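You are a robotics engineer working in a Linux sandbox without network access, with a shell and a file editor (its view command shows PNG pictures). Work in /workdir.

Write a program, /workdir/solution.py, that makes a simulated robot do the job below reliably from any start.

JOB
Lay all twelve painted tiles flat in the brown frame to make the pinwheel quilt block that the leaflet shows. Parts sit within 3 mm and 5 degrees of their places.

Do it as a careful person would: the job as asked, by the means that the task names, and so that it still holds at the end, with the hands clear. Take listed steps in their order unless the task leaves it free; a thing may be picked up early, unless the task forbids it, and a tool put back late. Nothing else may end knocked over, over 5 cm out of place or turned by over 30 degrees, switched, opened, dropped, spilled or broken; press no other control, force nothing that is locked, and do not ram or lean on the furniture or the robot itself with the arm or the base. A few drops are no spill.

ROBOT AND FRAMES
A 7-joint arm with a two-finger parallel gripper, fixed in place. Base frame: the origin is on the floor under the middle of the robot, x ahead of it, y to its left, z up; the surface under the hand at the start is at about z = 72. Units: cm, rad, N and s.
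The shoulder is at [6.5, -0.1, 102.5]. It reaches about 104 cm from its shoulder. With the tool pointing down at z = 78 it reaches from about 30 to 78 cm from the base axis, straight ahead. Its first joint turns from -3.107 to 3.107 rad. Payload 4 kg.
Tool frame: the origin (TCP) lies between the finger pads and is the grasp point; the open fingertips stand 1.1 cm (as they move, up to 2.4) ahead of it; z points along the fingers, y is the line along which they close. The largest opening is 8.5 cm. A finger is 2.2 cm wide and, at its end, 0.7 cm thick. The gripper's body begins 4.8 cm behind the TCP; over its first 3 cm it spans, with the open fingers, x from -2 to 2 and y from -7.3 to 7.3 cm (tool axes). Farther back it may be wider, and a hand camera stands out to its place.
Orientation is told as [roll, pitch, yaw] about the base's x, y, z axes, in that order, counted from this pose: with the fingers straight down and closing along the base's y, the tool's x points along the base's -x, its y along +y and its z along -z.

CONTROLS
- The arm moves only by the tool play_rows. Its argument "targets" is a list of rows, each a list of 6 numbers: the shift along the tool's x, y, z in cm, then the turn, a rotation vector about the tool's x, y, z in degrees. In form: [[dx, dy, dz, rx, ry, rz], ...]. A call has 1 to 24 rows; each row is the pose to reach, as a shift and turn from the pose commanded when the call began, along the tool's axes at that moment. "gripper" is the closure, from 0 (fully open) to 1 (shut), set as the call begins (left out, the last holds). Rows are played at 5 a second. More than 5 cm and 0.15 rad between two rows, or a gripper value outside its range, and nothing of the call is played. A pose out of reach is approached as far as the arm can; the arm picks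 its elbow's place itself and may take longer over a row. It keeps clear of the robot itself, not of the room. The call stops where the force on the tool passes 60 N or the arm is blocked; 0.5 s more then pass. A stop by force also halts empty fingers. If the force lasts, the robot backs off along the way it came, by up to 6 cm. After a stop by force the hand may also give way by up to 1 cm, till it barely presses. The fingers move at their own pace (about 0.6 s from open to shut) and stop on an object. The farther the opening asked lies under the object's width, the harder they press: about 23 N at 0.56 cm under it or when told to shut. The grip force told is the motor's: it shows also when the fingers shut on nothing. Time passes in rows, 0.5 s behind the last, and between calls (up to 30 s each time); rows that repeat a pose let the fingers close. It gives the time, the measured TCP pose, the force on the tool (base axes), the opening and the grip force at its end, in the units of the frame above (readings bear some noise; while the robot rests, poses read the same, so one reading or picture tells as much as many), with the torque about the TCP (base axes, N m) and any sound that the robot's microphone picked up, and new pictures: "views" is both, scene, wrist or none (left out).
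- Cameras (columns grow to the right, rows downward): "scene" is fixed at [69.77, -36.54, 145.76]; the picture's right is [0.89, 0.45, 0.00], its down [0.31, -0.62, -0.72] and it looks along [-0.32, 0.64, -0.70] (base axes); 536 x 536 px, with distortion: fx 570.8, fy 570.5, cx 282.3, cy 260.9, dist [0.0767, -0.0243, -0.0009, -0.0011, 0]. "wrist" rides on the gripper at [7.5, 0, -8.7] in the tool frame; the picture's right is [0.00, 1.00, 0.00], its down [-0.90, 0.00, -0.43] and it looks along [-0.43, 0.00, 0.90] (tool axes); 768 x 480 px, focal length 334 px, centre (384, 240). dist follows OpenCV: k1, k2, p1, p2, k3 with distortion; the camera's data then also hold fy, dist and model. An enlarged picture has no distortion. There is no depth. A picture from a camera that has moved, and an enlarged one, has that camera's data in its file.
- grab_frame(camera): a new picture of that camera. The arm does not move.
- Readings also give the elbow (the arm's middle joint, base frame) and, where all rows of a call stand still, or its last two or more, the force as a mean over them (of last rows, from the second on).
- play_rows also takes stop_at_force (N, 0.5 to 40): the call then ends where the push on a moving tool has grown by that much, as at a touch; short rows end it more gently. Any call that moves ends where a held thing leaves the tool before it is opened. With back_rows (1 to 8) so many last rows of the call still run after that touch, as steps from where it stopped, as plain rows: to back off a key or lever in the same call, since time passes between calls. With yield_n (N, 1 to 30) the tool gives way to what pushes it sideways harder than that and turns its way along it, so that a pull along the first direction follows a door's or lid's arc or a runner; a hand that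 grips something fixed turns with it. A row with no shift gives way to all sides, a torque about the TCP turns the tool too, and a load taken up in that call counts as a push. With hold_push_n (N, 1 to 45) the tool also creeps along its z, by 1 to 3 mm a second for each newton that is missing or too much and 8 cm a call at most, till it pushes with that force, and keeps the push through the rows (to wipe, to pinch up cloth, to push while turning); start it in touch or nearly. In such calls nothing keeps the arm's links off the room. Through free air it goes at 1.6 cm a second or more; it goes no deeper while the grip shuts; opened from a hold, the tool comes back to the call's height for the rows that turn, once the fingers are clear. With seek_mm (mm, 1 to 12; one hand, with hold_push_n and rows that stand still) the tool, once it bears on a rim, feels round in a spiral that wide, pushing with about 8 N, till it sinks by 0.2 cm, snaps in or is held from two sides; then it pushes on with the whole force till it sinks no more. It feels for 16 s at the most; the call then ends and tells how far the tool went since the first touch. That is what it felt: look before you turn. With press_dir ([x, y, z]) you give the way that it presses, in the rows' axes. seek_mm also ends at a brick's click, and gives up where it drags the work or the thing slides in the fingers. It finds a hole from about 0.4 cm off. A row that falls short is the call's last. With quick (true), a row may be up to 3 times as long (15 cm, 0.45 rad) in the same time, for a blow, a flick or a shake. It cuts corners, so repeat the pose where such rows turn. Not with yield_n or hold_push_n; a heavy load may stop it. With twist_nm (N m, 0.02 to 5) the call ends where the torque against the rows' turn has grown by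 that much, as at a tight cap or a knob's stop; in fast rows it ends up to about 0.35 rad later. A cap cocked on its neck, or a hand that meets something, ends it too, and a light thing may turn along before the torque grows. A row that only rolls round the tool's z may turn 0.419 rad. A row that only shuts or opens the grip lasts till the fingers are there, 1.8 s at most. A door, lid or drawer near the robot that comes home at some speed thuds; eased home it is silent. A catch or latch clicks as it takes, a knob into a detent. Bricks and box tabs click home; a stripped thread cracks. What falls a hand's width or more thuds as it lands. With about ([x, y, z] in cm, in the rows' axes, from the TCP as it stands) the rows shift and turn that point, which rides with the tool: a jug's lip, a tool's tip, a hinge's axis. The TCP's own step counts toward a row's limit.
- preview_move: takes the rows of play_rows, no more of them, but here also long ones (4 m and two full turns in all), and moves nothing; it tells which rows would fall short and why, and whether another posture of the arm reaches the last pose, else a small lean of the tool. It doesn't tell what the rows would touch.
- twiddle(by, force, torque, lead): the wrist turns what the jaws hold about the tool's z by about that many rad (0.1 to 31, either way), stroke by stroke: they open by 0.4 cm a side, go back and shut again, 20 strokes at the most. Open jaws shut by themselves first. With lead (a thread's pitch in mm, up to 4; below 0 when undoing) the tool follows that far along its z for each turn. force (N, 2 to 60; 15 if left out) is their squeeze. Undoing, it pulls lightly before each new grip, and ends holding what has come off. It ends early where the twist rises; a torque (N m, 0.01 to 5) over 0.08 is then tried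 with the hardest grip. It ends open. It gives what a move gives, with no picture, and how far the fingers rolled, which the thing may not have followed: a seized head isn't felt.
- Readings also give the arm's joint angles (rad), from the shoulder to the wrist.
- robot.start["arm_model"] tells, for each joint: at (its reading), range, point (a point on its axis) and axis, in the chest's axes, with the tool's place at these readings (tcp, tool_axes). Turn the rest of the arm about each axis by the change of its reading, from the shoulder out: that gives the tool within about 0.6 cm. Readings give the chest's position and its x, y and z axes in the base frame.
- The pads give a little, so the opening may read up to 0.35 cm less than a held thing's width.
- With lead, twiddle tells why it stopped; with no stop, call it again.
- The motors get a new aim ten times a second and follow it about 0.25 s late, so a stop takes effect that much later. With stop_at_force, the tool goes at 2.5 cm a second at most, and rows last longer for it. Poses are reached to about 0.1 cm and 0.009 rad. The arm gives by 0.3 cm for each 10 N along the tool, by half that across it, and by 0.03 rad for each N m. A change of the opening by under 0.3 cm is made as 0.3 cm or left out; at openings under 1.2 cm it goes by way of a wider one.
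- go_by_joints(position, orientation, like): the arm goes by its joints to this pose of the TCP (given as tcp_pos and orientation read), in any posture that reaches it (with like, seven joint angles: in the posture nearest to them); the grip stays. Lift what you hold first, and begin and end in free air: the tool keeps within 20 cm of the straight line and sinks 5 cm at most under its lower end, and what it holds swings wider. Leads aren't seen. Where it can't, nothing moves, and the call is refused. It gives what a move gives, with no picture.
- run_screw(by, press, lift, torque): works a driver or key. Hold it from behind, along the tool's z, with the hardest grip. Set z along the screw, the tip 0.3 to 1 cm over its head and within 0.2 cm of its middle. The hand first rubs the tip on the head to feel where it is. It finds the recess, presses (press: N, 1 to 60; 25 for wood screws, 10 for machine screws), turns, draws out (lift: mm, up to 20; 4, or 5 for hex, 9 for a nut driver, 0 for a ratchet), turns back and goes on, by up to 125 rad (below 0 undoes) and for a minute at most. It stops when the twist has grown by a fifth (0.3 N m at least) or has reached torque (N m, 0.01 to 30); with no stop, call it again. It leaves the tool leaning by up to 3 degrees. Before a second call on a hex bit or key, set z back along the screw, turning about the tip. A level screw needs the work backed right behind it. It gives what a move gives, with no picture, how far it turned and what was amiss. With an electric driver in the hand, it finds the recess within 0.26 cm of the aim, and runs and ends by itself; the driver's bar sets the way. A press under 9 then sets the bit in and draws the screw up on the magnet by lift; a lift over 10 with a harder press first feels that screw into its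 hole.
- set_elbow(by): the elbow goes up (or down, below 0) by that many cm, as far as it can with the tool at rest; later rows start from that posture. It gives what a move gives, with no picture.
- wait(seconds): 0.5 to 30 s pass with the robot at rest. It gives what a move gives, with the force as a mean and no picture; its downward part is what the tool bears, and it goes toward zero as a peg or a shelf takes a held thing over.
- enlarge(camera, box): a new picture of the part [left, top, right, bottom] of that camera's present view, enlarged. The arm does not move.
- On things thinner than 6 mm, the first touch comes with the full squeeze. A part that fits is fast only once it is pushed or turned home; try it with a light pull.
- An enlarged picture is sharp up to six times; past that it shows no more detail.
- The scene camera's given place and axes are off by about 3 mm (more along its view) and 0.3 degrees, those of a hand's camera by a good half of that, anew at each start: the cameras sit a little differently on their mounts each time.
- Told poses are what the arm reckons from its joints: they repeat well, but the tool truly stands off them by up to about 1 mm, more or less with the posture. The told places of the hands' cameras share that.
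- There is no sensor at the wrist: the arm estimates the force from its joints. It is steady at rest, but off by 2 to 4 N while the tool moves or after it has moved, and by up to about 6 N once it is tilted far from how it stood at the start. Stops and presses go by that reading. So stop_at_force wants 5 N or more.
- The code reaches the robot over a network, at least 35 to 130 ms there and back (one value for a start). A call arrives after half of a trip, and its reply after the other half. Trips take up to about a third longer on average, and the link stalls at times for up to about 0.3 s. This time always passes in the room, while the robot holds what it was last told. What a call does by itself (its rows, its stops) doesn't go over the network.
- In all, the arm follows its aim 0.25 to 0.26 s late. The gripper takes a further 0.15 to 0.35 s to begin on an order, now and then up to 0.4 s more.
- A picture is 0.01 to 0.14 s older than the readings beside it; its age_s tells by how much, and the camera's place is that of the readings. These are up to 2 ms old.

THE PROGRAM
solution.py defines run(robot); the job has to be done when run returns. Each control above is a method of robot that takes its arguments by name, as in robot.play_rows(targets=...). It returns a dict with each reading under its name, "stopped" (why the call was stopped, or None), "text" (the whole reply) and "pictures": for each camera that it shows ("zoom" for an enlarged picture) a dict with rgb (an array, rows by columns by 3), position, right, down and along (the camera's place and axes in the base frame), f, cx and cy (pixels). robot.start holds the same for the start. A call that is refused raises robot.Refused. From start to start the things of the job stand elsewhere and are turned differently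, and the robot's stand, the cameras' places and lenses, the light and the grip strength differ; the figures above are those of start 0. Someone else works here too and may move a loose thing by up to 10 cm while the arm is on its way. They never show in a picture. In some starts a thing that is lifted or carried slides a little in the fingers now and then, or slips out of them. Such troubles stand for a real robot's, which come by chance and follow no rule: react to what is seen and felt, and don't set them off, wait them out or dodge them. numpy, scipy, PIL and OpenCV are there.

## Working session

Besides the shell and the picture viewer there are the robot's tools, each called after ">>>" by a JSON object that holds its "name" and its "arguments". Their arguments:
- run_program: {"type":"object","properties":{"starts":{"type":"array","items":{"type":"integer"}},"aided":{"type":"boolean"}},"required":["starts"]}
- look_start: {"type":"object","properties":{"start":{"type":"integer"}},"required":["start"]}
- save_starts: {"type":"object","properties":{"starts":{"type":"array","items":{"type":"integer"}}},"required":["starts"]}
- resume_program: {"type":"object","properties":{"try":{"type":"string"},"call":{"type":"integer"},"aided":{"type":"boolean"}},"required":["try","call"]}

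Start 0 reads:
time_s: 0.0
tcp_pos: [15.75, 43.22, 100.97]
orientation: [0.002, -0.002, 0.002]
force: [0.0, 0.0, 0.0]
wrist_torque: [0.0, 0.0, 0.0]
gripper_width: 8.53
finger_force: 0.0
joint angles: [1.333, 0.353, -0.017, 1.545, 0.007, 1.243, 1.791]
elbow: [9.89, 14.02, 142.0]
chest position: [0.0, 0.0, 102.46]
chest axes: [[1.0, 0.0002, 0.0], [-0.0002, 1.0, 0.0], [0.0, 0.0, 1.0]]
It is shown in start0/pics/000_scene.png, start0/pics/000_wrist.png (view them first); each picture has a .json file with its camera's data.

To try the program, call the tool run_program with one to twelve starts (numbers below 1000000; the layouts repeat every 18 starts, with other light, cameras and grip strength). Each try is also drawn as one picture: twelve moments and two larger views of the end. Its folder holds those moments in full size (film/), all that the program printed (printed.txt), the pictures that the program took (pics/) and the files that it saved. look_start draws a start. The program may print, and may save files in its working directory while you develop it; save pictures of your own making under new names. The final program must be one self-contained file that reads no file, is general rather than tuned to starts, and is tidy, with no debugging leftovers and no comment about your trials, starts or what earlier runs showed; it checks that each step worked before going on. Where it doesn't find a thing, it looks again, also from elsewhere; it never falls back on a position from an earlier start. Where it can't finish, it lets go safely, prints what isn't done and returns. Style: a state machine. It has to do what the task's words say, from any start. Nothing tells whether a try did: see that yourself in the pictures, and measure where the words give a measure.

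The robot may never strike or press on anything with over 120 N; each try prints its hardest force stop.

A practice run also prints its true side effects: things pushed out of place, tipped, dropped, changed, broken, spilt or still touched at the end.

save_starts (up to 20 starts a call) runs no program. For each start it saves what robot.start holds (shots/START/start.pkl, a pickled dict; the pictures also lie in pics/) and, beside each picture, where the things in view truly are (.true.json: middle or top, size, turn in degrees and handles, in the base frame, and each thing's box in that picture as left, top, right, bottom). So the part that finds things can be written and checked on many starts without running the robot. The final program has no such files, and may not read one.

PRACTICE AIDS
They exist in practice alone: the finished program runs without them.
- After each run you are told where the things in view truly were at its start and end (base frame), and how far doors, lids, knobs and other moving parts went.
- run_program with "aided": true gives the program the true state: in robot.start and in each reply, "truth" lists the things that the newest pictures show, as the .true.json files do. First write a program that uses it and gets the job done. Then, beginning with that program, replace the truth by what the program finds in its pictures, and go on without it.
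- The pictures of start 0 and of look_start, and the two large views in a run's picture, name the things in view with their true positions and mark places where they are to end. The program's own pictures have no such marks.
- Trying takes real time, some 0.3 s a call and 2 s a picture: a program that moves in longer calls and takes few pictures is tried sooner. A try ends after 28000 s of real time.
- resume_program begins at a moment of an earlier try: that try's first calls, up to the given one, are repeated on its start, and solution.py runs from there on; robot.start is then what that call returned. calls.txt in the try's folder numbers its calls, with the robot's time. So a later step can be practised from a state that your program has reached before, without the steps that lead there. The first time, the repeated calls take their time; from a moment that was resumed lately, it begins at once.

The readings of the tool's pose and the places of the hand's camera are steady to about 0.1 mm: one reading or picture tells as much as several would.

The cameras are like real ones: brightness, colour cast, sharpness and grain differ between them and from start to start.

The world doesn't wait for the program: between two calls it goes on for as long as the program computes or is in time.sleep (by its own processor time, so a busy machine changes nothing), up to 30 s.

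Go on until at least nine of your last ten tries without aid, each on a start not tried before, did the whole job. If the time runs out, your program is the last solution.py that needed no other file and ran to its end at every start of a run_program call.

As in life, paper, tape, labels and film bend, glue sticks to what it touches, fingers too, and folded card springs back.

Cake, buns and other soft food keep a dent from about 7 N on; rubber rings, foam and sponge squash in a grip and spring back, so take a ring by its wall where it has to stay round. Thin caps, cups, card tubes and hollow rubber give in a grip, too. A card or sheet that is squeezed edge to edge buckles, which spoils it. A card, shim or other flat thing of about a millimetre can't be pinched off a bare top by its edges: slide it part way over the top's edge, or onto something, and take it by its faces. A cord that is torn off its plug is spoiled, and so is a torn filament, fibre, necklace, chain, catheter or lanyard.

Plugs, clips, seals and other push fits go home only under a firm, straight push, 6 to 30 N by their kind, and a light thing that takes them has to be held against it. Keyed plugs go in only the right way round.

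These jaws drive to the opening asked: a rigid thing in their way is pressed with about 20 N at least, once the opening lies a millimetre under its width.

```bash
cd /workdir; ls -laR . | head -50; cat start0/pics/*.json; nproc; free -g; python3 -c "import cv2,scipy,numpy;print(cv2.__version__,scipy.__version__,numpy.__version__)"
```

```text
.:
total 16
drwxr-xr-x  4 agent agent 4096 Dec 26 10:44 .
drwxr-xr-x 22 root  root  4096 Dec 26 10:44 ..
drwxr-xr-x  2 agent agent 4096 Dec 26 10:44 pics
drwxr-xr-x  3 agent agent 4096 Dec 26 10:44 start0

./pics:
total 8
drwxr-xr-x 2 agent agent 4096 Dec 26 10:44 .
drwxr-xr-x 4 agent agent 4096 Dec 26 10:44 ..

./start0:
total 12
drwxr-xr-x 3 agent agent 4096 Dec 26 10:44 .
drwxr-xr-x 4 agent agent 4096 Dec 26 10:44 ..
drwxr-xr-x 2 agent agent 4096 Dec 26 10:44 pics

./start0/pics:
total 908
drwxr-xr-x 2 agent agent   4096 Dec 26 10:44 .
drwxr-xr-x 3 agent agent   4096 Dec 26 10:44 ..
-rw-r--r-- 1 agent agent    276 Jan  1  1970 000_scene.json
-rw-r--r-- 1 agent agent 413301 Jan  1  1970 000_scene.png
-rw-r--r-- 1 agent agent    192 Jan  1  1970 000_wrist.json
-rw-r--r-- 1 agent agent 499264 Jan  1  1970 000_wrist.png
{"position": [69.77, -36.54, 145.76], "right": [0.8941, 0.4478, 0.0], "down": [0.3123, -0.6237, -0.7166], "along": [-0.3209, 0.6407, -0.6975], "f": 570.8, "cx": 282.3, "cy": 260.9, "fy": 570.5, "dist": [0.0767, -0.0243, -0.0009, -0.0011, 0], "model": "radial", "age_s": 0.034}{"position": [8.23, 43.25, 109.79], "right": [-0.0005, 1.0, 0.0006], "down": [0.9024, 0.0003, 0.4307], "along": [0.4307, 0.0007, -0.9024], "f": 334.5, "cx": 384.0, "cy": 240.0, "age_s": 0.017}2
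               total        used        free      shared  buff/cache   available
Mem:               3           0           3           0           0           3
Swap:              0           0           0
4.12.0 1.16.1 2.3.5
```

View /workdir/start0/pics/000_scene.png

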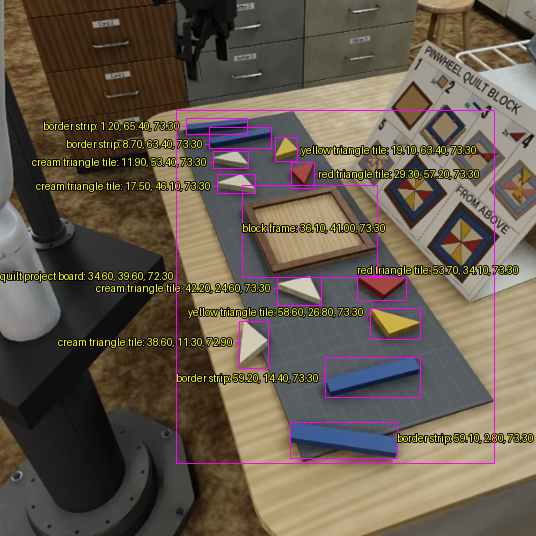

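View /workdir/start0/pics/000_wrist.png

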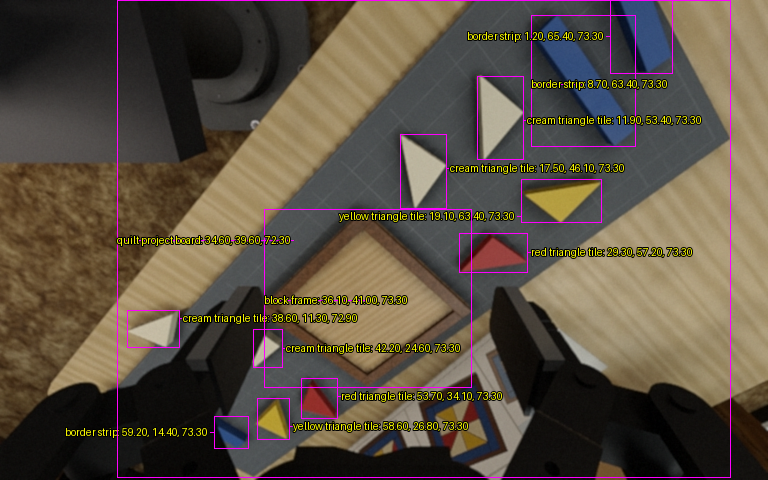

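>>> {"name": "save_starts", "arguments": {"starts": [0,1,2,3,4,5,6,7,8,9,10,11,12,13,14,15,16,17]}}

```text
shots/0: start.pkl, pics/000_scene.true.json, pics/000_wrist.true.json
shots/1: start.pkl, pics/000_scene.true.json, pics/000_wrist.true.json
shots/2: start.pkl, pics/000_scene.true.json, pics/000_wrist.true.json
shots/3: start.pkl, pics/000_scene.true.json, pics/000_wrist.true.json
shots/4: start.pkl, pics/000_scene.true.json, pics/000_wrist.true.json
shots/5: start.pkl, pics/000_scene.true.json, pics/000_wrist.true.json
shots/6: start.pkl, pics/000_scene.true.json, pics/000_wrist.true.json
shots/7: start.pkl, pics/000_scene.true.json, pics/000_wrist.true.json
shots/8: start.pkl, pics/000_scene.true.json, pics/000_wrist.true.json
shots/9: start.pkl, pics/000_scene.true.json, pics/000_wrist.true.json
shots/10: start.pkl, pics/000_scene.true.json, pics/000_wrist.true.json
shots/11: start.pkl, pics/000_scene.true.json, pics/000_wrist.true.json
shots/12: start.pkl, pics/000_scene.true.json, pics/000_wrist.true.json
shots/13: start.pkl, pics/000_scene.true.json, pics/000_wrist.true.json
shots/14: start.pkl, pics/000_scene.true.json, pics/000_wrist.true.json
shots/15: start.pkl, pics/000_scene.true.json, pics/000_wrist.true.json
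shots/16: start.pkl, pics/000_scene.true.json, pics/000_wrist.true.json
shots/17: start.pkl, pics/000_scene.true.json, pics/000_wrist.true.json
```

```bash
cd /workdir; ls -R shots/0; cat shots/0/pics/000_scene.true.json; echo; python3 -c "
import pickle
d=pickle.load(open('shots/0/start.pkl','rb'))
for k,v in d.items():
    if k=='pictures':
        for c,p in v.items(): print(c,{a:(b if a!='rgb' else b.shape) for a,b in p.items()})
    else: print(k,repr(v))
"
```

```text
shots/0:
pics
start.pkl

shots/0/pics:
000_scene.json
000_scene.png
000_scene.true.json
000_wrist.json
000_wrist.png
000_wrist.true.json
{"time_s": 0.0, "things": [{"name": "border strip", "centre": [8.7, 63.4, 73.3], "size": [14.3, 2.3, 1.4], "yaw": 46.0, "tilt": 0, "foot_top_z": [72.6, 74.0], "box": [209, 127, 271, 148]}, {"name": "red triangle tile", "centre": [29.3, 57.2, 73.3], "size": [5.9, 5.9, 1.4], "yaw": -35.0, "tilt": 0, "foot_top_z": [72.6, 74.0], "box": [291, 162, 314, 188]}, {"name": "cream triangle tile", "centre": [38.6, 11.3, 72.9], "size": [5.9, 5.9, 1.4], "yaw": 158.0, "tilt": 9, "foot_top_z": [71.6, 74.2], "box": [239, 321, 268, 368]}, {"name": "border strip", "centre": [59.2, 14.4, 73.3], "size": [14.3, 2.3, 1.4], "yaw": 43.0, "tilt": 0, "foot_top_z": [72.6, 74.0], "box": [325, 357, 420, 397]}, {"name": "yellow triangle tile", "centre": [58.6, 26.8, 73.3], "size": [5.9, 5.9, 1.4], "yaw": 50.0, "tilt": 0, "foot_top_z": [72.6, 74.0], "box": [370, 308, 420, 339]}, {"name": "cream triangle tile", "centre": [11.9, 53.4, 73.3], "size": [5.9, 5.9, 1.4], "yaw": -125.0, "tilt": 0, "foot_top_z": [72.6, 74.0], "box": [213, 151, 248, 168]}, {"name": "border strip", "centre": [59.1, 2.8, 73.3], "size": [14.3, 2.3, 1.4], "yaw": -162.0, "tilt": 0, "foot_top_z": [72.6, 74.0], "box": [290, 422,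 397, 458]}, {"name": "red triangle tile", "centre": [53.7, 34.1, 73.3], "size": [5.9, 5.9, 1.4], "yaw": 69.0, "tilt": 0, "foot_top_z": [72.6, 74.0], "box": [357, 277, 406, 300]}, {"name": "cream triangle tile", "centre": [17.5, 46.1, 73.3], "size": [5.9, 5.9, 1.4], "yaw": -122.0, "tilt": 0, "foot_top_z": [72.6, 74.0], "box": [217, 174, 255, 193]}, {"name": "border strip", "centre": [1.2, 65.4, 73.3], "size": [14.3, 2.3, 1.4], "yaw": 38.0, "tilt": 0, "foot_top_z": [72.6, 74.0], "box": [186, 118, 247, 134]}, {"name": "yellow triangle tile", "centre": [19.1, 63.4, 73.3], "size": [5.9, 5.9, 1.4], "yaw": 145.0, "tilt": 0, "foot_top_z": [72.6, 74.0], "box": [275, 137, 297, 161]}, {"name": "cream triangle tile", "centre": [42.2, 24.6, 73.3], "size": [5.9, 5.9, 1.4], "yaw": -136.0, "tilt": 0, "foot_top_z": [72.6, 74.0], "box": [277, 277, 321, 305]}, {"name": "block frame", "centre": [36.1, 41.0, 73.3], "size": [20.1, 20.1, 1.5], "yaw": -45.0, "tilt": 0, "foot_top_z": [72.6, 74.1], "box": [242, 185, 377, 277]}, {"name": "quilt project board", "centre": [34.6, 39.6, 72.3], "size": [88.0, 29.5, 0.6], "yaw": -45.0, "tilt": 0, "foot_top_z": [72.0, 72.6], "box": [176, 110, 494, 463]}]}
stopped None
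text 'time_s: 0.0\ntcp_pos: [15.75, 43.22, 100.97]\norientation: [0.002, -0.002, 0.002]\nforce: [0.0, 0.0, 0.0]\nwrist_torque: [0.0, 0.0, 0.0]\ngripper_width: 8.53\nfinger_force: 0.0\njoint angles: [1.333, 0.353, -0.017, 1.545, 0.007, 1.243, 1.791]\nelbow: [9.89, 14.02, 142.0]\nchest position: [0.0, 0.0, 102.46]\nchest axes: [[1.0, 0.0002, 0.0], [-0.0002, 1.0, 0.0], [0.0, 0.0, 1.0]]'
time_s 0.0
tcp_pos [15.75, 43.22, 100.97]
orientation [0.002, -0.002, 0.002]
force [0.0, 0.0, 0.0]
wrist_torque [0.0, 0.0, 0.0]
gripper_width 8.53
finger_force 0.0
joint angles [1.333, 0.353, -0.017, 1.545, 0.007, 1.243, 1.791]
elbow [9.89, 14.02, 142.0]
chest position [0.0, 0.0, 102.46]
chest axes [[1.0, 0.0002, 0.0], [-0.0002, 1.0, 0.0], [0.0, 0.0, 1.0]]
scene {'position': array([ 69.77, -36.54, 145.76]), 'right': array([0.8941, 0.4478, 0.    ]), 'down': array([ 0.3123, -0.6237, -0.7166]), 'along': array([-0.3209,  0.6407, -0.6975]), 'f': 570.8, 'cx': 282.3, 'cy': 260.9, 'fy': 570.5, 'dist': array([ 0.0767, -0.0243, -0.0009, -0.0011,  0.    ]), 'model': 'radial', 'age_s': 0.034, 'rgb': (536, 536, 3)}
wrist {'position': array([  8.23,  43.25, 109.79]), 'right': array([-5.e-04,  1.e+00,  6.e-04]), 'down': array([9.024e-01, 3.000e-04, 4.307e-01]), 'along': array([ 4.307e-01,  7.000e-04, -9.024e-01]), 'f': 334.5, 'cx': 384.0, 'cy': 240.0, 'age_s': 0.017, 'rgb': (480, 768, 3)}
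arm_model {'at': [1.33378, 0.35186, -0.01763, 1.54514, 0.0075, 1.24267, 1.78984], 'range': [[-3.05433, 3.05433], [-2.19911, 2.19911], [-3.05433, 3.05433], [0.03491, 2.53073], [-3.05433, 3.05433], [-2.04204, 2.04204], [-3.05433, 3.05433]], 'point': [[6.0, 0.0, -12.84], [6.52, -0.13, 0.0], [8.84, 6.77, 19.75], [9.92, 13.96, 39.5], [13.58, 33.37, 32.83], [15.74, 43.17, 29.44], [15.75, 43.21, 12.69]], 'axis': [[0.0, 0.0, 1.0], [-0.972, 0.2348, 0.0], [-0.0809, -0.335, -0.9388], [-0.9758, 0.2187, 0.0061], [-0.2053, -0.9248, 0.3203], [-0.9763, 0.2164, -0.0011], [-0.0015, -0.0018, 1.0]], 'slides': [False, False, False, False, False, False, False], 'tcp': [15.77, 43.23, -1.51], 'tool_axes': [[-1.0, -0.0009, -0.0015], [-0.001, 1.0, 0.0018], [0.0015, 0.0018, -1.0]]}
```

```bash
cd /workdir; mkdir -p dev; cat > dev/mont.py <<'E'
import pickle,numpy as np,cv2
for name,rng in (('a',range(0,9)),('b',range(9,18))):
    ims=[]
    for s in rng:
        d=pickle.load(open(f'shots/{s}/start.pkl','rb'))
        im=d['pictures']['scene']['rgb'].copy()
        cv2.putText(im,str(s),(5,25),0,1,(255,0,255),2)
        ims.append(im)
    M=np.vstack([np.hstack(ims[i*3:i*3+3]) for i in range(3)])
    cv2.imwrite(f'dev/mont_{name}.png',M[...,::-1])
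E
python3 dev/mont.py
python3 -c "
import json,pickle
for s in range(18):
    d=pickle.load(open(f'shots/{s}/start.pkl','rb'))
    t={}
    for c in ('scene','wrist'):
        for th in json.load(open(f'shots/{s}/pics/000_{c}.true.json'))['things']:
            t[(th['name'],tuple(th['centre']))]=th
    print('---',s,d['tcp_pos'],d['orientation'],d['pictures']['scene']['position'], d['chest position'])
    for k,th in sorted(t.items()): print('  ',th['name'],th['centre'],th['size'],th['yaw'],th['tilt'],{a:b for a,b in th.items() if a not in ('name','centre','size','yaw','tilt','box','foot_top_z')} or '')
"
```

```text
--- 0 [15.75, 43.22, 100.97] [0.002, -0.002, 0.002] [ 69.77 -36.54 145.76] [0.0, 0.0, 102.46]
   block frame [36.1, 41.0, 73.3] [20.1, 20.1, 1.5] -45.0 0 
   border strip [1.2, 65.4, 73.3] [14.3, 2.3, 1.4] 38.0 0 
   border strip [8.7, 63.4, 73.3] [14.3, 2.3, 1.4] 46.0 0 
   border strip [59.1, 2.8, 73.3] [14.3, 2.3, 1.4] -162.0 0 
   border strip [59.2, 14.4, 73.3] [14.3, 2.3, 1.4] 43.0 0 
   cream triangle tile [11.9, 53.4, 73.3] [5.9, 5.9, 1.4] -125.0 0 
   cream triangle tile [17.5, 46.1, 73.3] [5.9, 5.9, 1.4] -122.0 0 
   cream triangle tile [38.6, 11.3, 72.9] [5.9, 5.9, 1.4] 158.0 9 
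   cream triangle tile [42.2, 24.6, 73.3] [5.9, 5.9, 1.4] -136.0 0 
   quilt project board [34.6, 39.6, 72.3] [88.0, 29.5, 0.6] -45.0 0 
   red triangle tile [29.3, 57.2, 73.3] [5.9, 5.9, 1.4] -35.0 0 
   red triangle tile [53.7, 34.1, 73.3] [5.9, 5.9, 1.4] 69.0 0 
   yellow triangle tile [19.1, 63.4, 73.3] [5.9, 5.9, 1.4] 145.0 0 
   yellow triangle tile [58.6, 26.8, 73.3] [5.9, 5.9, 1.4] 50.0 0 
--- 1 [45.0, 9.46, 107.27] [0.0, -0.002, -0.002] [  0.83 -62.67 140.93] [0.0, 0.0, 102.48]
   block frame [44.5, 3.5, 73.3] [20.1, 20.1, 1.5] -90.0 0 
   border strip [34.8, -21.9, 73.3] [14.3, 2.3, 1.4] 4.0 0 
   border strip [38.0, 48.4, 73.1] [14.3, 2.3, 1.4] -178.0 17 
   border strip [42.0, -31.7, 73.3] [14.3, 2.3, 1.4] -2.0 0 
   border strip [46.0, 35.0, 73.3] [14.3, 2.3, 1.4] 72.0 0 
   cream triangle tile [28.0, 17.1, 73.3] [5.9, 5.9, 1.4] 116.0 0 
   cream triangle tile [30.0, -32.7, 73.3] [5.9, 5.9, 1.4] 94.0 0 
   cream triangle tile [31.6, 31.5, 73.3] [5.9, 5.9, 1.4] 32.0 0 
   cream triangle tile [42.0, -12.1, 73.3] [5.9, 5.9, 1.4] 52.0 0 
   quilt block leaflet [69.2, 6.8, 85.3] [42.0, 19.3, 26.5] -91.0 0 
   quilt project board [42.5, 3.5, 72.3] [88.0, 29.5, 0.6] -90.0 0 
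   red triangle tile [44.6, 22.1, 73.3] [5.9, 5.9, 1.4] 103.0 0 
   red triangle tile [52.7, -11.8, 73.3] [5.9, 5.9, 1.4] 110.0 0 
   yellow triangle tile [50.4, -22.4, 73.3] [5.9, 5.9, 1.4] 5.0 0 
   yellow triangle tile [53.5, 33.8, 73.3] [5.9, 5.9, 1.4] 89.0 0 
--- 2 [53.65, 8.45, 97.67] [-0.002, 0.0, 0.003] [-41.41  68.54 145.95] [0.0, 0.0, 102.48]
   block frame [39.6, 37.5, 73.3] [20.1, 20.1, 1.5] -45.0 0 
   border strip [6.3, 67.9, 73.2] [14.3, 2.3, 1.4] 137.0 4 
   border strip [12.2, 59.9, 73.3] [14.3, 2.3, 1.4] 46.0 0 
   border strip [65.1, 0.1, 73.2] [14.3, 2.3, 1.4] 72.0 7 
   border strip [67.2, 13.9, 73.3] [14.3, 2.3, 1.4] 56.0 0 
   cream triangle tile [8.9, 46.0, 73.6] [5.9, 5.9, 1.4] 17.0 13 
   cream triangle tile [29.7, 24.3, 73.4] [5.9, 5.9, 1.4] -35.0 13 
   cream triangle tile [44.8, 6.4, 73.0] [5.9, 5.9, 1.4] 161.0 13 
   cream triangle tile [48.8, 25.1, 73.3] [5.9, 5.9, 1.4] 127.0 0 
   quilt project board [38.2, 36.1, 72.3] [88.0, 29.5, 0.6] -45.0 0 
   red triangle tile [31.5, 53.1, 73.3] [5.9, 5.9, 1.4] 91.0 0 
   red triangle tile [56.0, 30.4, 73.3] [5.9, 5.9, 1.4] 150.0 0 
   yellow triangle tile [15.0, 53.2, 73.3] [5.9, 5.9, 1.4] 130.0 0 
   yellow triangle tile [62.1, 23.3, 73.3] [5.9, 5.9, 1.4] 50.0 0 
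--- 3 [43.04, 16.15, 105.02] [0.0, 0.0, 0.0] [ 54.26 -80.46 164.97] [0.0, 0.01, 102.51]
   block frame [50.2, 34.0, 73.3] [20.1, 20.1, 1.5] -45.0 0 
   border strip [20.8, 67.3, 73.3] [14.3, 2.3, 1.4] -89.0 6 
   border strip [22.8, 56.4, 73.3] [14.3, 2.3, 1.4] 46.0 0 
   border strip [73.3, 7.3, 73.3] [14.3, 2.3, 1.4] 43.0 0 
   border strip [81.6, 3.3, 73.3] [14.3, 2.3, 1.4] -179.0 0 
   cream triangle tile [25.4, 48.5, 73.3] [5.9, 5.9, 1.4] -98.0 0 
   cream triangle tile [28.7, 29.4, 73.1] [5.9, 5.9, 1.4] 132.0 8 
   cream triangle tile [55.6, 15.4, 73.3] [5.9, 5.9, 1.4] 155.0 0 
   cream triangle tile [64.7, 8.4, 73.3] [5.9, 5.9, 1.4] -105.0 0 
   quilt project board [48.8, 32.5, 72.3] [88.0, 29.5, 0.6] -45.0 0 
   red triangle tile [43.4, 50.1, 73.3] [5.9, 5.9, 1.4] -35.0 0 
   red triangle tile [81.6, 23.8, 72.8] [5.9, 5.9, 1.4] 12.0 12 
   yellow triangle tile [38.1, 59.6, 73.3] [5.9, 5.9, 1.4] -75.0 0 
   yellow triangle tile [72.7, 19.8, 73.3] [5.9, 5.9, 1.4] 50.0 0 
--- 4 [35.73, 22.0, 99.86] [0.0, 0.0, 0.0] [-43.06  56.7  138.87] [-0.01, -0.0, 102.48]
   block frame [43.1, 33.9, 73.3] [20.1, 20.1, 1.5] -45.0 0 
   border strip [14.3, 68.6, 73.2] [14.3, 2.3, 1.4] 84.0 6 
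   border strip [15.8, 56.4, 73.3] [14.3, 2.3, 1.4] 46.0 0 
   border strip [66.3, 7.3, 73.3] [14.3, 2.3, 1.4] 43.0 0 
   border strip [71.1, 3.9, 73.3] [14.3, 2.3, 1.4] 46.0 0 
   cream triangle tile [19.0, 46.4, 73.3] [5.9, 5.9, 1.4] -125.0 0 
   cream triangle tile [27.8, 21.8, 72.7] [5.9, 5.9, 1.4] -177.0 15 
   cream triangle tile [39.3, 14.3, 73.3] [5.9, 5.9, 1.4] 91.0 0 
   cream triangle tile [48.2, 8.2, 73.3] [5.9, 5.9, 1.4] -88.0 0 
   quilt project board [41.7, 32.5, 72.3] [88.0, 29.5, 0.6] -45.0 0 
   red triangle tile [30.4, 49.1, 73.3] [5.9, 5.9, 1.4] 81.0 0 
   red triangle tile [74.8, 23.1, 72.9] [5.9, 5.9, 1.4] 12.0 13 
   yellow triangle tile [30.0, 63.3, 73.3] [5.9, 5.9, 1.4] -125.0 0 
   yellow triangle tile [65.3, 16.0, 73.3] [5.9, 5.9, 1.4] -50.0 0 
--- 5 [17.15, 48.63, 98.59] [0.0, 0.0, 0.0] [ 48.04 -28.14 167.49] [0.01, 0.0, 102.47]
   block frame [50.2, 41.0, 73.3] [20.1, 20.1, 1.5] -45.0 0 
   border strip [20.1, 72.4, 73.3] [14.3, 2.3, 1.4] -123.0 0 
   border strip [22.8, 63.4, 73.3] [14.3, 2.3, 1.4] 46.0 0 
   border strip [73.3, 14.4, 73.3] [14.3, 2.3, 1.4] 43.0 0 
   border strip [76.6, 3.7, 73.2] [14.3, 2.3, 1.4] 9.0 6 
   cream triangle tile [18.2, 49.0, 73.3] [5.9, 5.9, 1.4] 75.0 9 
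   cream triangle tile [31.1, 46.9, 73.3] [5.9, 5.9, 1.4] 52.0 0 
   cream triangle tile [42.4, 25.9, 73.3] [5.9, 5.9, 1.4] 112.0 0 
   cream triangle tile [51.8, 17.7, 73.3] [5.9, 5.9, 1.4] 46.0 0 
   quilt project board [48.8, 39.6, 72.3] [88.0, 29.5, 0.6] -45.0 0 
   red triangle tile [43.4, 57.2, 73.3] [5.9, 5.9, 1.4] -35.0 0 
   red triangle tile [61.6, 30.0, 73.3] [5.9, 5.9, 1.4] 142.0 0 
   yellow triangle tile [33.3, 63.4, 73.3] [5.9, 5.9, 1.4] 145.0 0 
   yellow triangle tile [72.7, 26.8, 73.3] [5.9, 5.9, 1.4] 50.0 0 
--- 6 [47.34, 20.98, 99.42] [0.0, -0.002, 0.0] [ -0.29  45.39 162.78] [-0.01, -0.01, 102.47]
   block frame [49.5, -1.5, 73.3] [20.1, 20.1, 1.5] -90.0 0 
   border strip [37.4, 38.2, 73.3] [14.3, 2.3, 1.4] -86.0 0 
   border strip [46.9, 24.9, 73.3] [14.3, 2.3, 1.4] 95.0 0 
   border strip [47.0, -36.7, 73.3] [14.3, 2.3, 1.4] -2.0 0 
   border strip [48.9, -46.3, 73.1] [14.3, 2.3, 1.4] -3.0 18 
   cream triangle tile [31.3, 27.0, 73.1] [5.9, 5.9, 1.4] 90.0 8 
   cream triangle tile [33.6, -0.1, 73.5] [5.9, 5.9, 1.4] -78.0 14 
   cream triangle tile [36.8, -18.7, 73.3] [5.9, 5.9, 1.4] -69.0 0 
   cream triangle tile [41.6, -29.8, 73.3] [5.9, 5.9, 1.4] -150.0 0 
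   quilt block leaflet [76.0, -3.9, 85.3] [42.0, 19.3, 26.5] -89.0 0 
   quilt project board [47.5, -1.5, 72.3] [88.0, 29.5, 0.6] -90.0 0 
   red triangle tile [53.5, -17.6, 73.3] [5.9, 5.9, 1.4] -180.0 0 
   red triangle tile [58.4, 18.7, 73.3] [5.9, 5.9, 1.4] 12.0 0 
   yellow triangle tile [55.4, -27.5, 73.3] [5.9, 5.9, 1.4] 5.0 0 
   yellow triangle tile [56.5, 31.6, 73.3] [5.9, 5.9, 1.4] 160.0 0 
--- 7 [37.43, 31.28, 98.18] [0.0, 0.0, 0.0] [ 66.4  -30.32 160.84] [0.0, 0.01, 102.47]
   block frame [46.7, 37.5, 73.3] [20.1, 20.1, 1.5] -45.0 0 
   border strip [13.0, 65.9, 73.3] [14.3, 2.3, 1.4] -171.0 0 
   border strip [19.3, 59.9, 73.3] [14.3, 2.3, 1.4] 46.0 0 
   border strip [70.6, -0.3, 73.3] [14.3, 2.3, 1.4] 26.0 0 
   border strip [73.6, 12.5, 73.3] [14.3, 2.3, 1.4] -133.0 0 
   cream triangle tile [22.3, 49.5, 73.3] [5.9, 5.9, 1.4] 30.0 0 
   cream triangle tile [42.6, 19.5, 73.3] [5.9, 5.9, 1.4] -102.0 0 
   cream triangle tile [52.5, 7.4, 73.3] [5.9, 5.9, 1.4] -169.0 0 
   cream triangle tile [58.2, 16.8, 73.3] [5.9, 5.9, 1.4] -101.0 0 
   quilt block leaflet [67.0, 53.2, 85.3] [42.0, 19.3, 26.5] -46.0 0 
   quilt project board [45.2, 36.1, 72.3] [88.0, 29.5, 0.6] -45.0 0 
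   red triangle tile [40.1, 56.1, 73.3] [5.9, 5.9, 1.4] -77.0 0 
   red triangle tile [64.8, 31.5, 73.3] [5.9, 5.9, 1.4] -34.0 0 
   yellow triangle tile [35.2, 67.4, 73.3] [5.9, 5.9, 1.4] -47.0 0 
   yellow triangle tile [72.2, 22.3, 73.3] [5.9, 5.9, 1.4] -127.0 0 
--- 8 [44.91, 9.87, 107.27] [0.0, 0.0, 0.0] [-62.27  84.5  160.57] [-0.0, -0.0, 102.48]
   block frame [46.7, 37.5, 73.3] [20.1, 20.1, 1.5] -45.0 0 
   border strip [9.4, 64.2, 73.2] [14.3, 2.3, 1.4] -23.0 4 
   border strip [16.7, 56.6, 73.3] [14.3, 2.3, 1.4] -135.0 0 
   border strip [69.8, 10.8, 73.3] [14.3, 2.3, 1.4] 43.0 0 
   border strip [72.2, 4.9, 73.3] [14.3, 2.3, 1.4] -119.0 0 
   cream triangle tile [17.5, 48.5, 73.3] [5.9, 5.9, 1.4] 36.0 0 
   cream triangle tile [32.8, 26.5, 73.2] [5.9, 5.9, 1.4] 117.0 8 
   cream triangle tile [51.7, 17.2, 73.3] [5.9, 5.9, 1.4] -8.0 0 
   cream triangle tile [58.6, 26.0, 73.3] [5.9, 5.9, 1.4] -120.0 0 
   quilt project board [45.3, 36.1, 72.3] [88.0, 29.5, 0.6] -45.0 0 
   red triangle tile [34.4, 67.5, 73.3] [5.9, 5.9, 1.4] -156.0 10 
   red triangle tile [82.2, 13.0, 73.3] [5.9, 5.9, 1.4] -68.0 0 
   yellow triangle tile [23.9, 69.3, 73.3] [5.9, 5.9, 1.4] 49.0 0 
   yellow triangle tile [70.6, 25.4, 73.3] [5.9, 5.9, 1.4] 65.0 0 
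--- 9 [31.4, 40.11, 97.72] [0.002, 0.0, 0.0] [ 43.32 -40.76 157.99] [0.0, -0.01, 102.5]
   block frame [46.7, 37.5, 73.3] [20.1, 20.1, 1.5] -45.0 0 
   border strip [17.2, 60.1, 73.3] [14.3, 2.3, 1.4] -139.0 0 
   border strip [20.4, 73.1, 73.3] [14.3, 2.3, 1.4] -38.0 0 
   border strip [69.8, 10.8, 73.3] [14.3, 2.3, 1.4] 43.0 0 
   border strip [75.7, 2.5, 73.2] [14.3, 2.3, 1.4] 9.0 6 
   cream triangle tile [13.6, 44.4, 73.0] [5.9, 5.9, 1.4] -149.0 9 
   cream triangle tile [23.3, 39.4, 73.3] [5.9, 5.9, 1.4] -142.0 0 
   cream triangle tile [41.4, 18.1, 73.2] [5.9, 5.9, 1.4] -90.0 8 
   cream triangle tile [61.1, 11.9, 73.3] [5.9, 5.9, 1.4] -105.0 0 
   quilt project board [45.2, 36.1, 72.3] [88.0, 29.5, 0.6] -45.0 0 
   red triangle tile [42.7, 56.0, 73.3] [5.9, 5.9, 1.4] 175.0 0 
   red triangle tile [64.4, 31.9, 73.3] [5.9, 5.9, 1.4] 89.0 0 
   yellow triangle tile [27.1, 58.5, 73.3] [5.9, 5.9, 1.4] 105.0 0 
   yellow triangle tile [69.7, 21.5, 73.3] [5.9, 5.9, 1.4] 4.0 0 
--- 10 [13.29, 43.99, 103.79] [0.002, 0.0, 0.0] [ 44.9  -71.47 160.83] [-0.0, -0.01, 102.48]
   block frame [39.6, 44.6, 73.3] [20.1, 20.1, 1.5] -45.0 0 
   border strip [6.6, 69.9, 73.3] [14.3, 2.3, 1.4] 58.0 0 
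   border strip [12.2, 67.0, 73.3] [14.3, 2.3, 1.4] 46.0 0 
   border strip [62.7, 17.9, 73.3] [14.3, 2.3, 1.4] 43.0 0 
   border strip [68.1, 9.6, 73.2] [14.3, 2.3, 1.4] 74.0 7 
   cream triangle tile [15.4, 57.0, 73.3] [5.9, 5.9, 1.4] -125.0 0 
   cream triangle tile [22.0, 40.4, 73.3] [5.9, 5.9, 1.4] -121.0 0 
   cream triangle tile [33.7, 25.1, 73.1] [5.9, 5.9, 1.4] -139.0 9 
   cream triangle tile [52.3, 20.1, 73.3] [5.9, 5.9, 1.4] -32.0 0 
   quilt project board [38.2, 43.1, 72.3] [88.0, 29.5, 0.6] -45.0 0 
   red triangle tile [30.1, 66.1, 73.3] [5.9, 5.9, 1.4] 131.0 0 
   red triangle tile [56.3, 36.8, 73.3] [5.9, 5.9, 1.4] -15.0 0 
   yellow triangle tile [24.9, 74.7, 73.3] [5.9, 5.9, 1.4] 157.0 0 
   yellow triangle tile [62.1, 30.4, 73.3] [5.9, 5.9, 1.4] 50.0 0 
--- 11 [34.86, -29.98, 101.62] [0.0, 0.0, 0.0] [-10.29  71.75 187.73] [0.02, 0.0, 102.49]
   block frame [49.5, -1.5, 73.3] [20.1, 20.1, 1.5] -90.0 0 
   border strip [40.6, -43.1, 73.3] [14.3, 2.3, 1.4] -166.0 0 
   border strip [40.7, 39.4, 73.3] [14.3, 2.3, 1.4] -4.0 0 
   border strip [46.0, 33.7, 73.3] [14.3, 2.3, 1.4] 1.0 0 
   border strip [47.0, -36.7, 73.3] [14.3, 2.3, 1.4] -2.0 0 
   cream triangle tile [32.5, -31.5, 73.3] [5.9, 5.9, 1.4] -156.0 0 
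   cream triangle tile [33.2, 10.4, 73.4] [5.9, 5.9, 1.4] -16.0 12 
   cream triangle tile [46.6, -17.6, 73.3] [5.9, 5.9, 1.4] 160.0 0 
   cream triangle tile [58.1, 40.7, 73.3] [5.9, 5.9, 1.4] -85.0 0 
   quilt project board [47.5, -1.5, 72.3] [88.0, 29.5, 0.6] -90.0 0 
   red triangle tile [56.1, 14.7, 73.3] [5.9, 5.9, 1.4] -80.0 0 
   red triangle tile [57.9, -42.9, 73.3] [5.9, 5.9, 1.4] 92.0 0 
   yellow triangle tile [37.6, 24.1, 73.3] [5.9, 5.9, 1.4] 174.0 0 
   yellow triangle tile [53.6, -29.9, 73.3] [5.9, 5.9, 1.4] -61.0 0 
--- 12 [46.12, -2.24, 102.21] [0.0, 0.0, 0.002] [-35.04  44.13 152.63] [-0.01, -0.01, 102.48]
   border strip [9.3, 55.8, 73.3] [14.3, 2.3, 1.4] -131.0 0 
   border strip [13.8, 69.7, 73.3] [14.3, 2.3, 1.4] 44.0 0 
   border strip [66.3, 14.4, 73.3] [14.3, 2.3, 1.4] 43.0 0 
   border strip [73.2, 7.3, 73.2] [14.3, 2.3, 1.4] 161.0 4 
   cream triangle tile [12.8, 44.6, 73.0] [5.9, 5.9, 1.4] 149.0 9 
   cream triangle tile [19.0, 53.4, 73.3] [5.9, 5.9, 1.4] -125.0 0 
   cream triangle tile [25.7, 34.6, 73.3] [5.9, 5.9, 1.4] -173.0 0 
   cream triangle tile [40.8, 16.6, 72.6] [5.9, 5.9, 1.4] -180.0 18 
   red triangle tile [35.7, 61.4, 73.3] [5.9, 5.9, 1.4] 53.0 0 
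   red triangle tile [56.9, 31.0, 73.3] [5.9, 5.9, 1.4] 46.0 0 
   yellow triangle tile [30.3, 71.2, 73.3] [5.9, 5.9, 1.4] 79.0 0 
   yellow triangle tile [65.6, 26.8, 73.3] [5.9, 5.9, 1.4] 50.0 0 
--- 13 [43.06, 11.93, 102.45] [0.0, 0.0, 0.0] [ -5.98  89.11 171.13] [-0.0, 0.0, 102.48]
   block frame [49.5, -1.5, 73.3] [20.1, 20.1, 1.5] -90.0 0 
   border strip [47.0, -36.7, 73.3] [14.3, 2.3, 1.4] -2.0 0 
   border strip [48.0, -42.5, 73.3] [14.3, 2.3, 1.4] 1.0 0 
   border strip [52.8, 36.9, 73.3] [14.3, 2.3, 1.4] 166.0 0 
   border strip [55.8, 43.3, 73.1] [14.3, 2.3, 1.4] -3.0 16 
   cream triangle tile [32.4, 1.3, 73.3] [5.9, 5.9, 1.4] 8.0 13 
   cream triangle tile [36.3, -23.2, 73.3] [5.9, 5.9, 1.4] -164.0 0 
   cream triangle tile [41.2, 24.4, 73.3] [5.9, 5.9, 1.4] -170.0 0 
   cream triangle tile [46.5, -17.7, 73.3] [5.9, 5.9, 1.4] 57.0 0 
   quilt block leaflet [76.8, 5.8, 85.3] [42.0, 19.3, 26.5] -98.0 0 
   quilt project board [47.5, -1.5, 72.3] [88.0, 29.5, 0.6] -90.0 0 
   red triangle tile [56.1, 14.7, 73.3] [5.9, 5.9, 1.4] -80.0 0 
   red triangle tile [63.4, -27.8, 73.1] [5.9, 5.9, 1.4] 179.0 9 
   yellow triangle tile [53.4, 26.3, 73.3] [5.9, 5.9, 1.4] 100.0 0 
   yellow triangle tile [55.4, -27.5, 73.3] [5.9, 5.9, 1.4] 5.0 0 
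--- 14 [26.36, 37.68, 101.15] [0.0, 0.0, 0.0] [ 44.46 -80.86 156.32] [0.0, -0.01, 102.48]
   block frame [36.1, 41.0, 73.3] [20.1, 20.1, 1.5] -45.0 0 
   border strip [1.5, 67.3, 73.3] [14.3, 2.3, 1.4] 48.0 0 
   border strip [8.7, 63.4, 73.3] [14.3, 2.3, 1.4] 46.0 0 
   border strip [59.2, 14.4, 73.3] [14.3, 2.3, 1.4] 43.0 0 
   border strip [68.3, 9.3, 73.2] [14.3, 2.3, 1.4] -49.0 4 
   cream triangle tile [11.9, 53.4, 73.3] [5.9, 5.9, 1.4] -125.0 0 
   cream triangle tile [19.5, 46.6, 73.3] [5.9, 5.9, 1.4] -152.0 0 
   cream triangle tile [25.0, 28.5, 73.3] [5.9, 5.9, 1.4] -163.0 0 
   cream triangle tile [50.6, 18.9, 73.3] [5.9, 5.9, 1.4] 11.0 0 
   quilt block leaflet [53.1, 60.7, 85.3] [42.0, 19.3, 26.5] -42.0 0 
   quilt project board [34.6, 39.6, 72.3] [88.0, 29.5, 0.6] -45.0 0 
   red triangle tile [29.3, 57.2, 73.3] [5.9, 5.9, 1.4] -35.0 0 
   red triangle tile [52.8, 35.8, 73.3] [5.9, 5.9, 1.4] 120.0 0 
   yellow triangle tile [20.9, 74.6, 73.3] [5.9, 5.9, 1.4] 53.0 0 
   yellow triangle tile [58.6, 26.8, 73.3] [5.9, 5.9, 1.4] 50.0 0 
--- 15 [48.55, 11.57, 105.2] [0.0, 0.0, 0.0] [ -8.29 109.73 158.25] [0.0, -0.01, 102.48]
   block frame [49.5, 3.5, 73.3] [20.1, 20.1, 1.5] -90.0 0 
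   border strip [39.5, 38.6, 73.3] [14.3, 2.3, 1.4] -179.0 0 
   border strip [39.7, -39.4, 73.3] [14.3, 2.3, 1.4] 146.0 0 
   border strip [55.7, -35.9, 73.3] [14.3, 2.3, 1.4] 26.0 0 
   border strip [59.1, 44.9, 73.3] [14.3, 2.3, 1.4] 90.0 0 
   cream triangle tile [32.8, -24.7, 73.3] [5.9, 5.9, 1.4] 176.0 0 
   cream triangle tile [33.2, 19.4, 73.3] [5.9, 5.9, 1.4] 81.0 0 
   cream triangle tile [33.2, 30.0, 73.4] [5.9, 5.9, 1.4] 2.0 15 
   cream triangle tile [46.5, -14.0, 73.3] [5.9, 5.9, 1.4] 166.0 0 
   quilt block leaflet [75.6, 3.7, 85.3] [42.0, 19.3, 26.5] -86.0 0 
   quilt project board [47.5, 3.5, 72.3] [88.0, 29.5, 0.6] -90.0 0 
   red triangle tile [55.8, -13.9, 73.3] [5.9, 5.9, 1.4] -60.0 0 
   red triangle tile [56.1, 19.7, 73.3] [5.9, 5.9, 1.4] -80.0 0 
   yellow triangle tile [48.4, -25.0, 73.3] [5.9, 5.9, 1.4] 123.0 0 
   yellow triangle tile [52.8, 32.4, 73.3] [5.9, 5.9, 1.4] 94.0 0 
--- 16 [18.29, 42.18, 104.26] [0.0, 0.0, 0.0] [ 53.8  -58.51 181.27] [0.01, 0.0, 102.48]
   block frame [43.1, 41.0, 73.3] [20.1, 20.1, 1.5] -45.0 0 
   border strip [6.0, 61.0, 73.3] [14.3, 2.3, 1.4] -133.0 0 
   border strip [20.6, 58.2, 73.3] [14.3, 2.3, 1.4] 94.0 0 
   border strip [66.3, 14.4, 73.3] [14.3, 2.3, 1.4] 43.0 0 
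   border strip [71.1, 11.0, 73.3] [14.3, 2.3, 1.4] 46.0 0 
   cream triangle tile [13.0, 47.1, 73.3] [5.9, 5.9, 1.4] -168.0 0 
   cream triangle tile [29.5, 50.7, 73.3] [5.9, 5.9, 1.4] 15.0 0 
   cream triangle tile [49.2, 21.7, 73.3] [5.9, 5.9, 1.4] 45.0 0 
   cream triangle tile [51.8, 12.5, 73.3] [5.9, 5.9, 1.4] 150.0 0 
   quilt project board [41.7, 39.6, 72.3] [88.0, 29.5, 0.6] -45.0 0 
   red triangle tile [36.5, 62.2, 73.3] [5.9, 5.9, 1.4] 84.0 0 
   red triangle tile [55.1, 31.3, 73.3] [5.9, 5.9, 1.4] 108.0 0 
   yellow triangle tile [27.7, 68.6, 73.3] [5.9, 5.9, 1.4] -146.0 0 
   yellow triangle tile [65.6, 26.8, 73.3] [5.9, 5.9, 1.4] 50.0 0 
--- 17 [33.96, 37.27, 96.69] [0.0, 0.0, 0.0] [-26.67  59.28 162.76] [-0.01, -0.0, 102.49]
   block frame [36.1, 41.0, 73.3] [20.1, 20.1, 1.5] -45.0 0 
   border strip [1.7, 71.0, 73.0] [14.3, 2.3, 1.4] 41.0 19 
   border strip [8.7, 63.4, 73.3] [14.3, 2.3, 1.4] 46.0 0 
   border strip [59.2, 14.4, 73.3] [14.3, 2.3, 1.4] 43.0 0 
   border strip [67.2, 11.3, 73.3] [14.3, 2.3, 1.4] -118.0 0 
   cream triangle tile [14.2, 59.2, 73.3] [5.9, 5.9, 1.4] 93.0 0 
   cream triangle tile [16.6, 37.7, 73.3] [5.9, 5.9, 1.4] -93.0 0 
   cream triangle tile [35.2, 18.5, 73.3] [5.9, 5.9, 1.4] -107.0 0 
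   cream triangle tile [47.3, 21.5, 73.3] [5.9, 5.9, 1.4] -97.0 0 
   quilt block leaflet [56.2, 59.0, 85.3] [42.0, 19.3, 26.5] -41.0 0 
   quilt project board [34.6, 39.6, 72.3] [88.0, 29.5, 0.6] -45.0 0 
   red triangle tile [27.7, 55.5, 73.3] [5.9, 5.9, 1.4] 2.0 0 
   red triangle tile [53.4, 35.9, 73.3] [5.9, 5.9, 1.4] 54.0 0 
   yellow triangle tile [20.6, 72.8, 73.3] [5.9, 5.9, 1.4] -60.0 0 
   yellow triangle tile [58.6, 26.8, 73.3] [5.9, 5.9, 1.4] 50.0 0 
```

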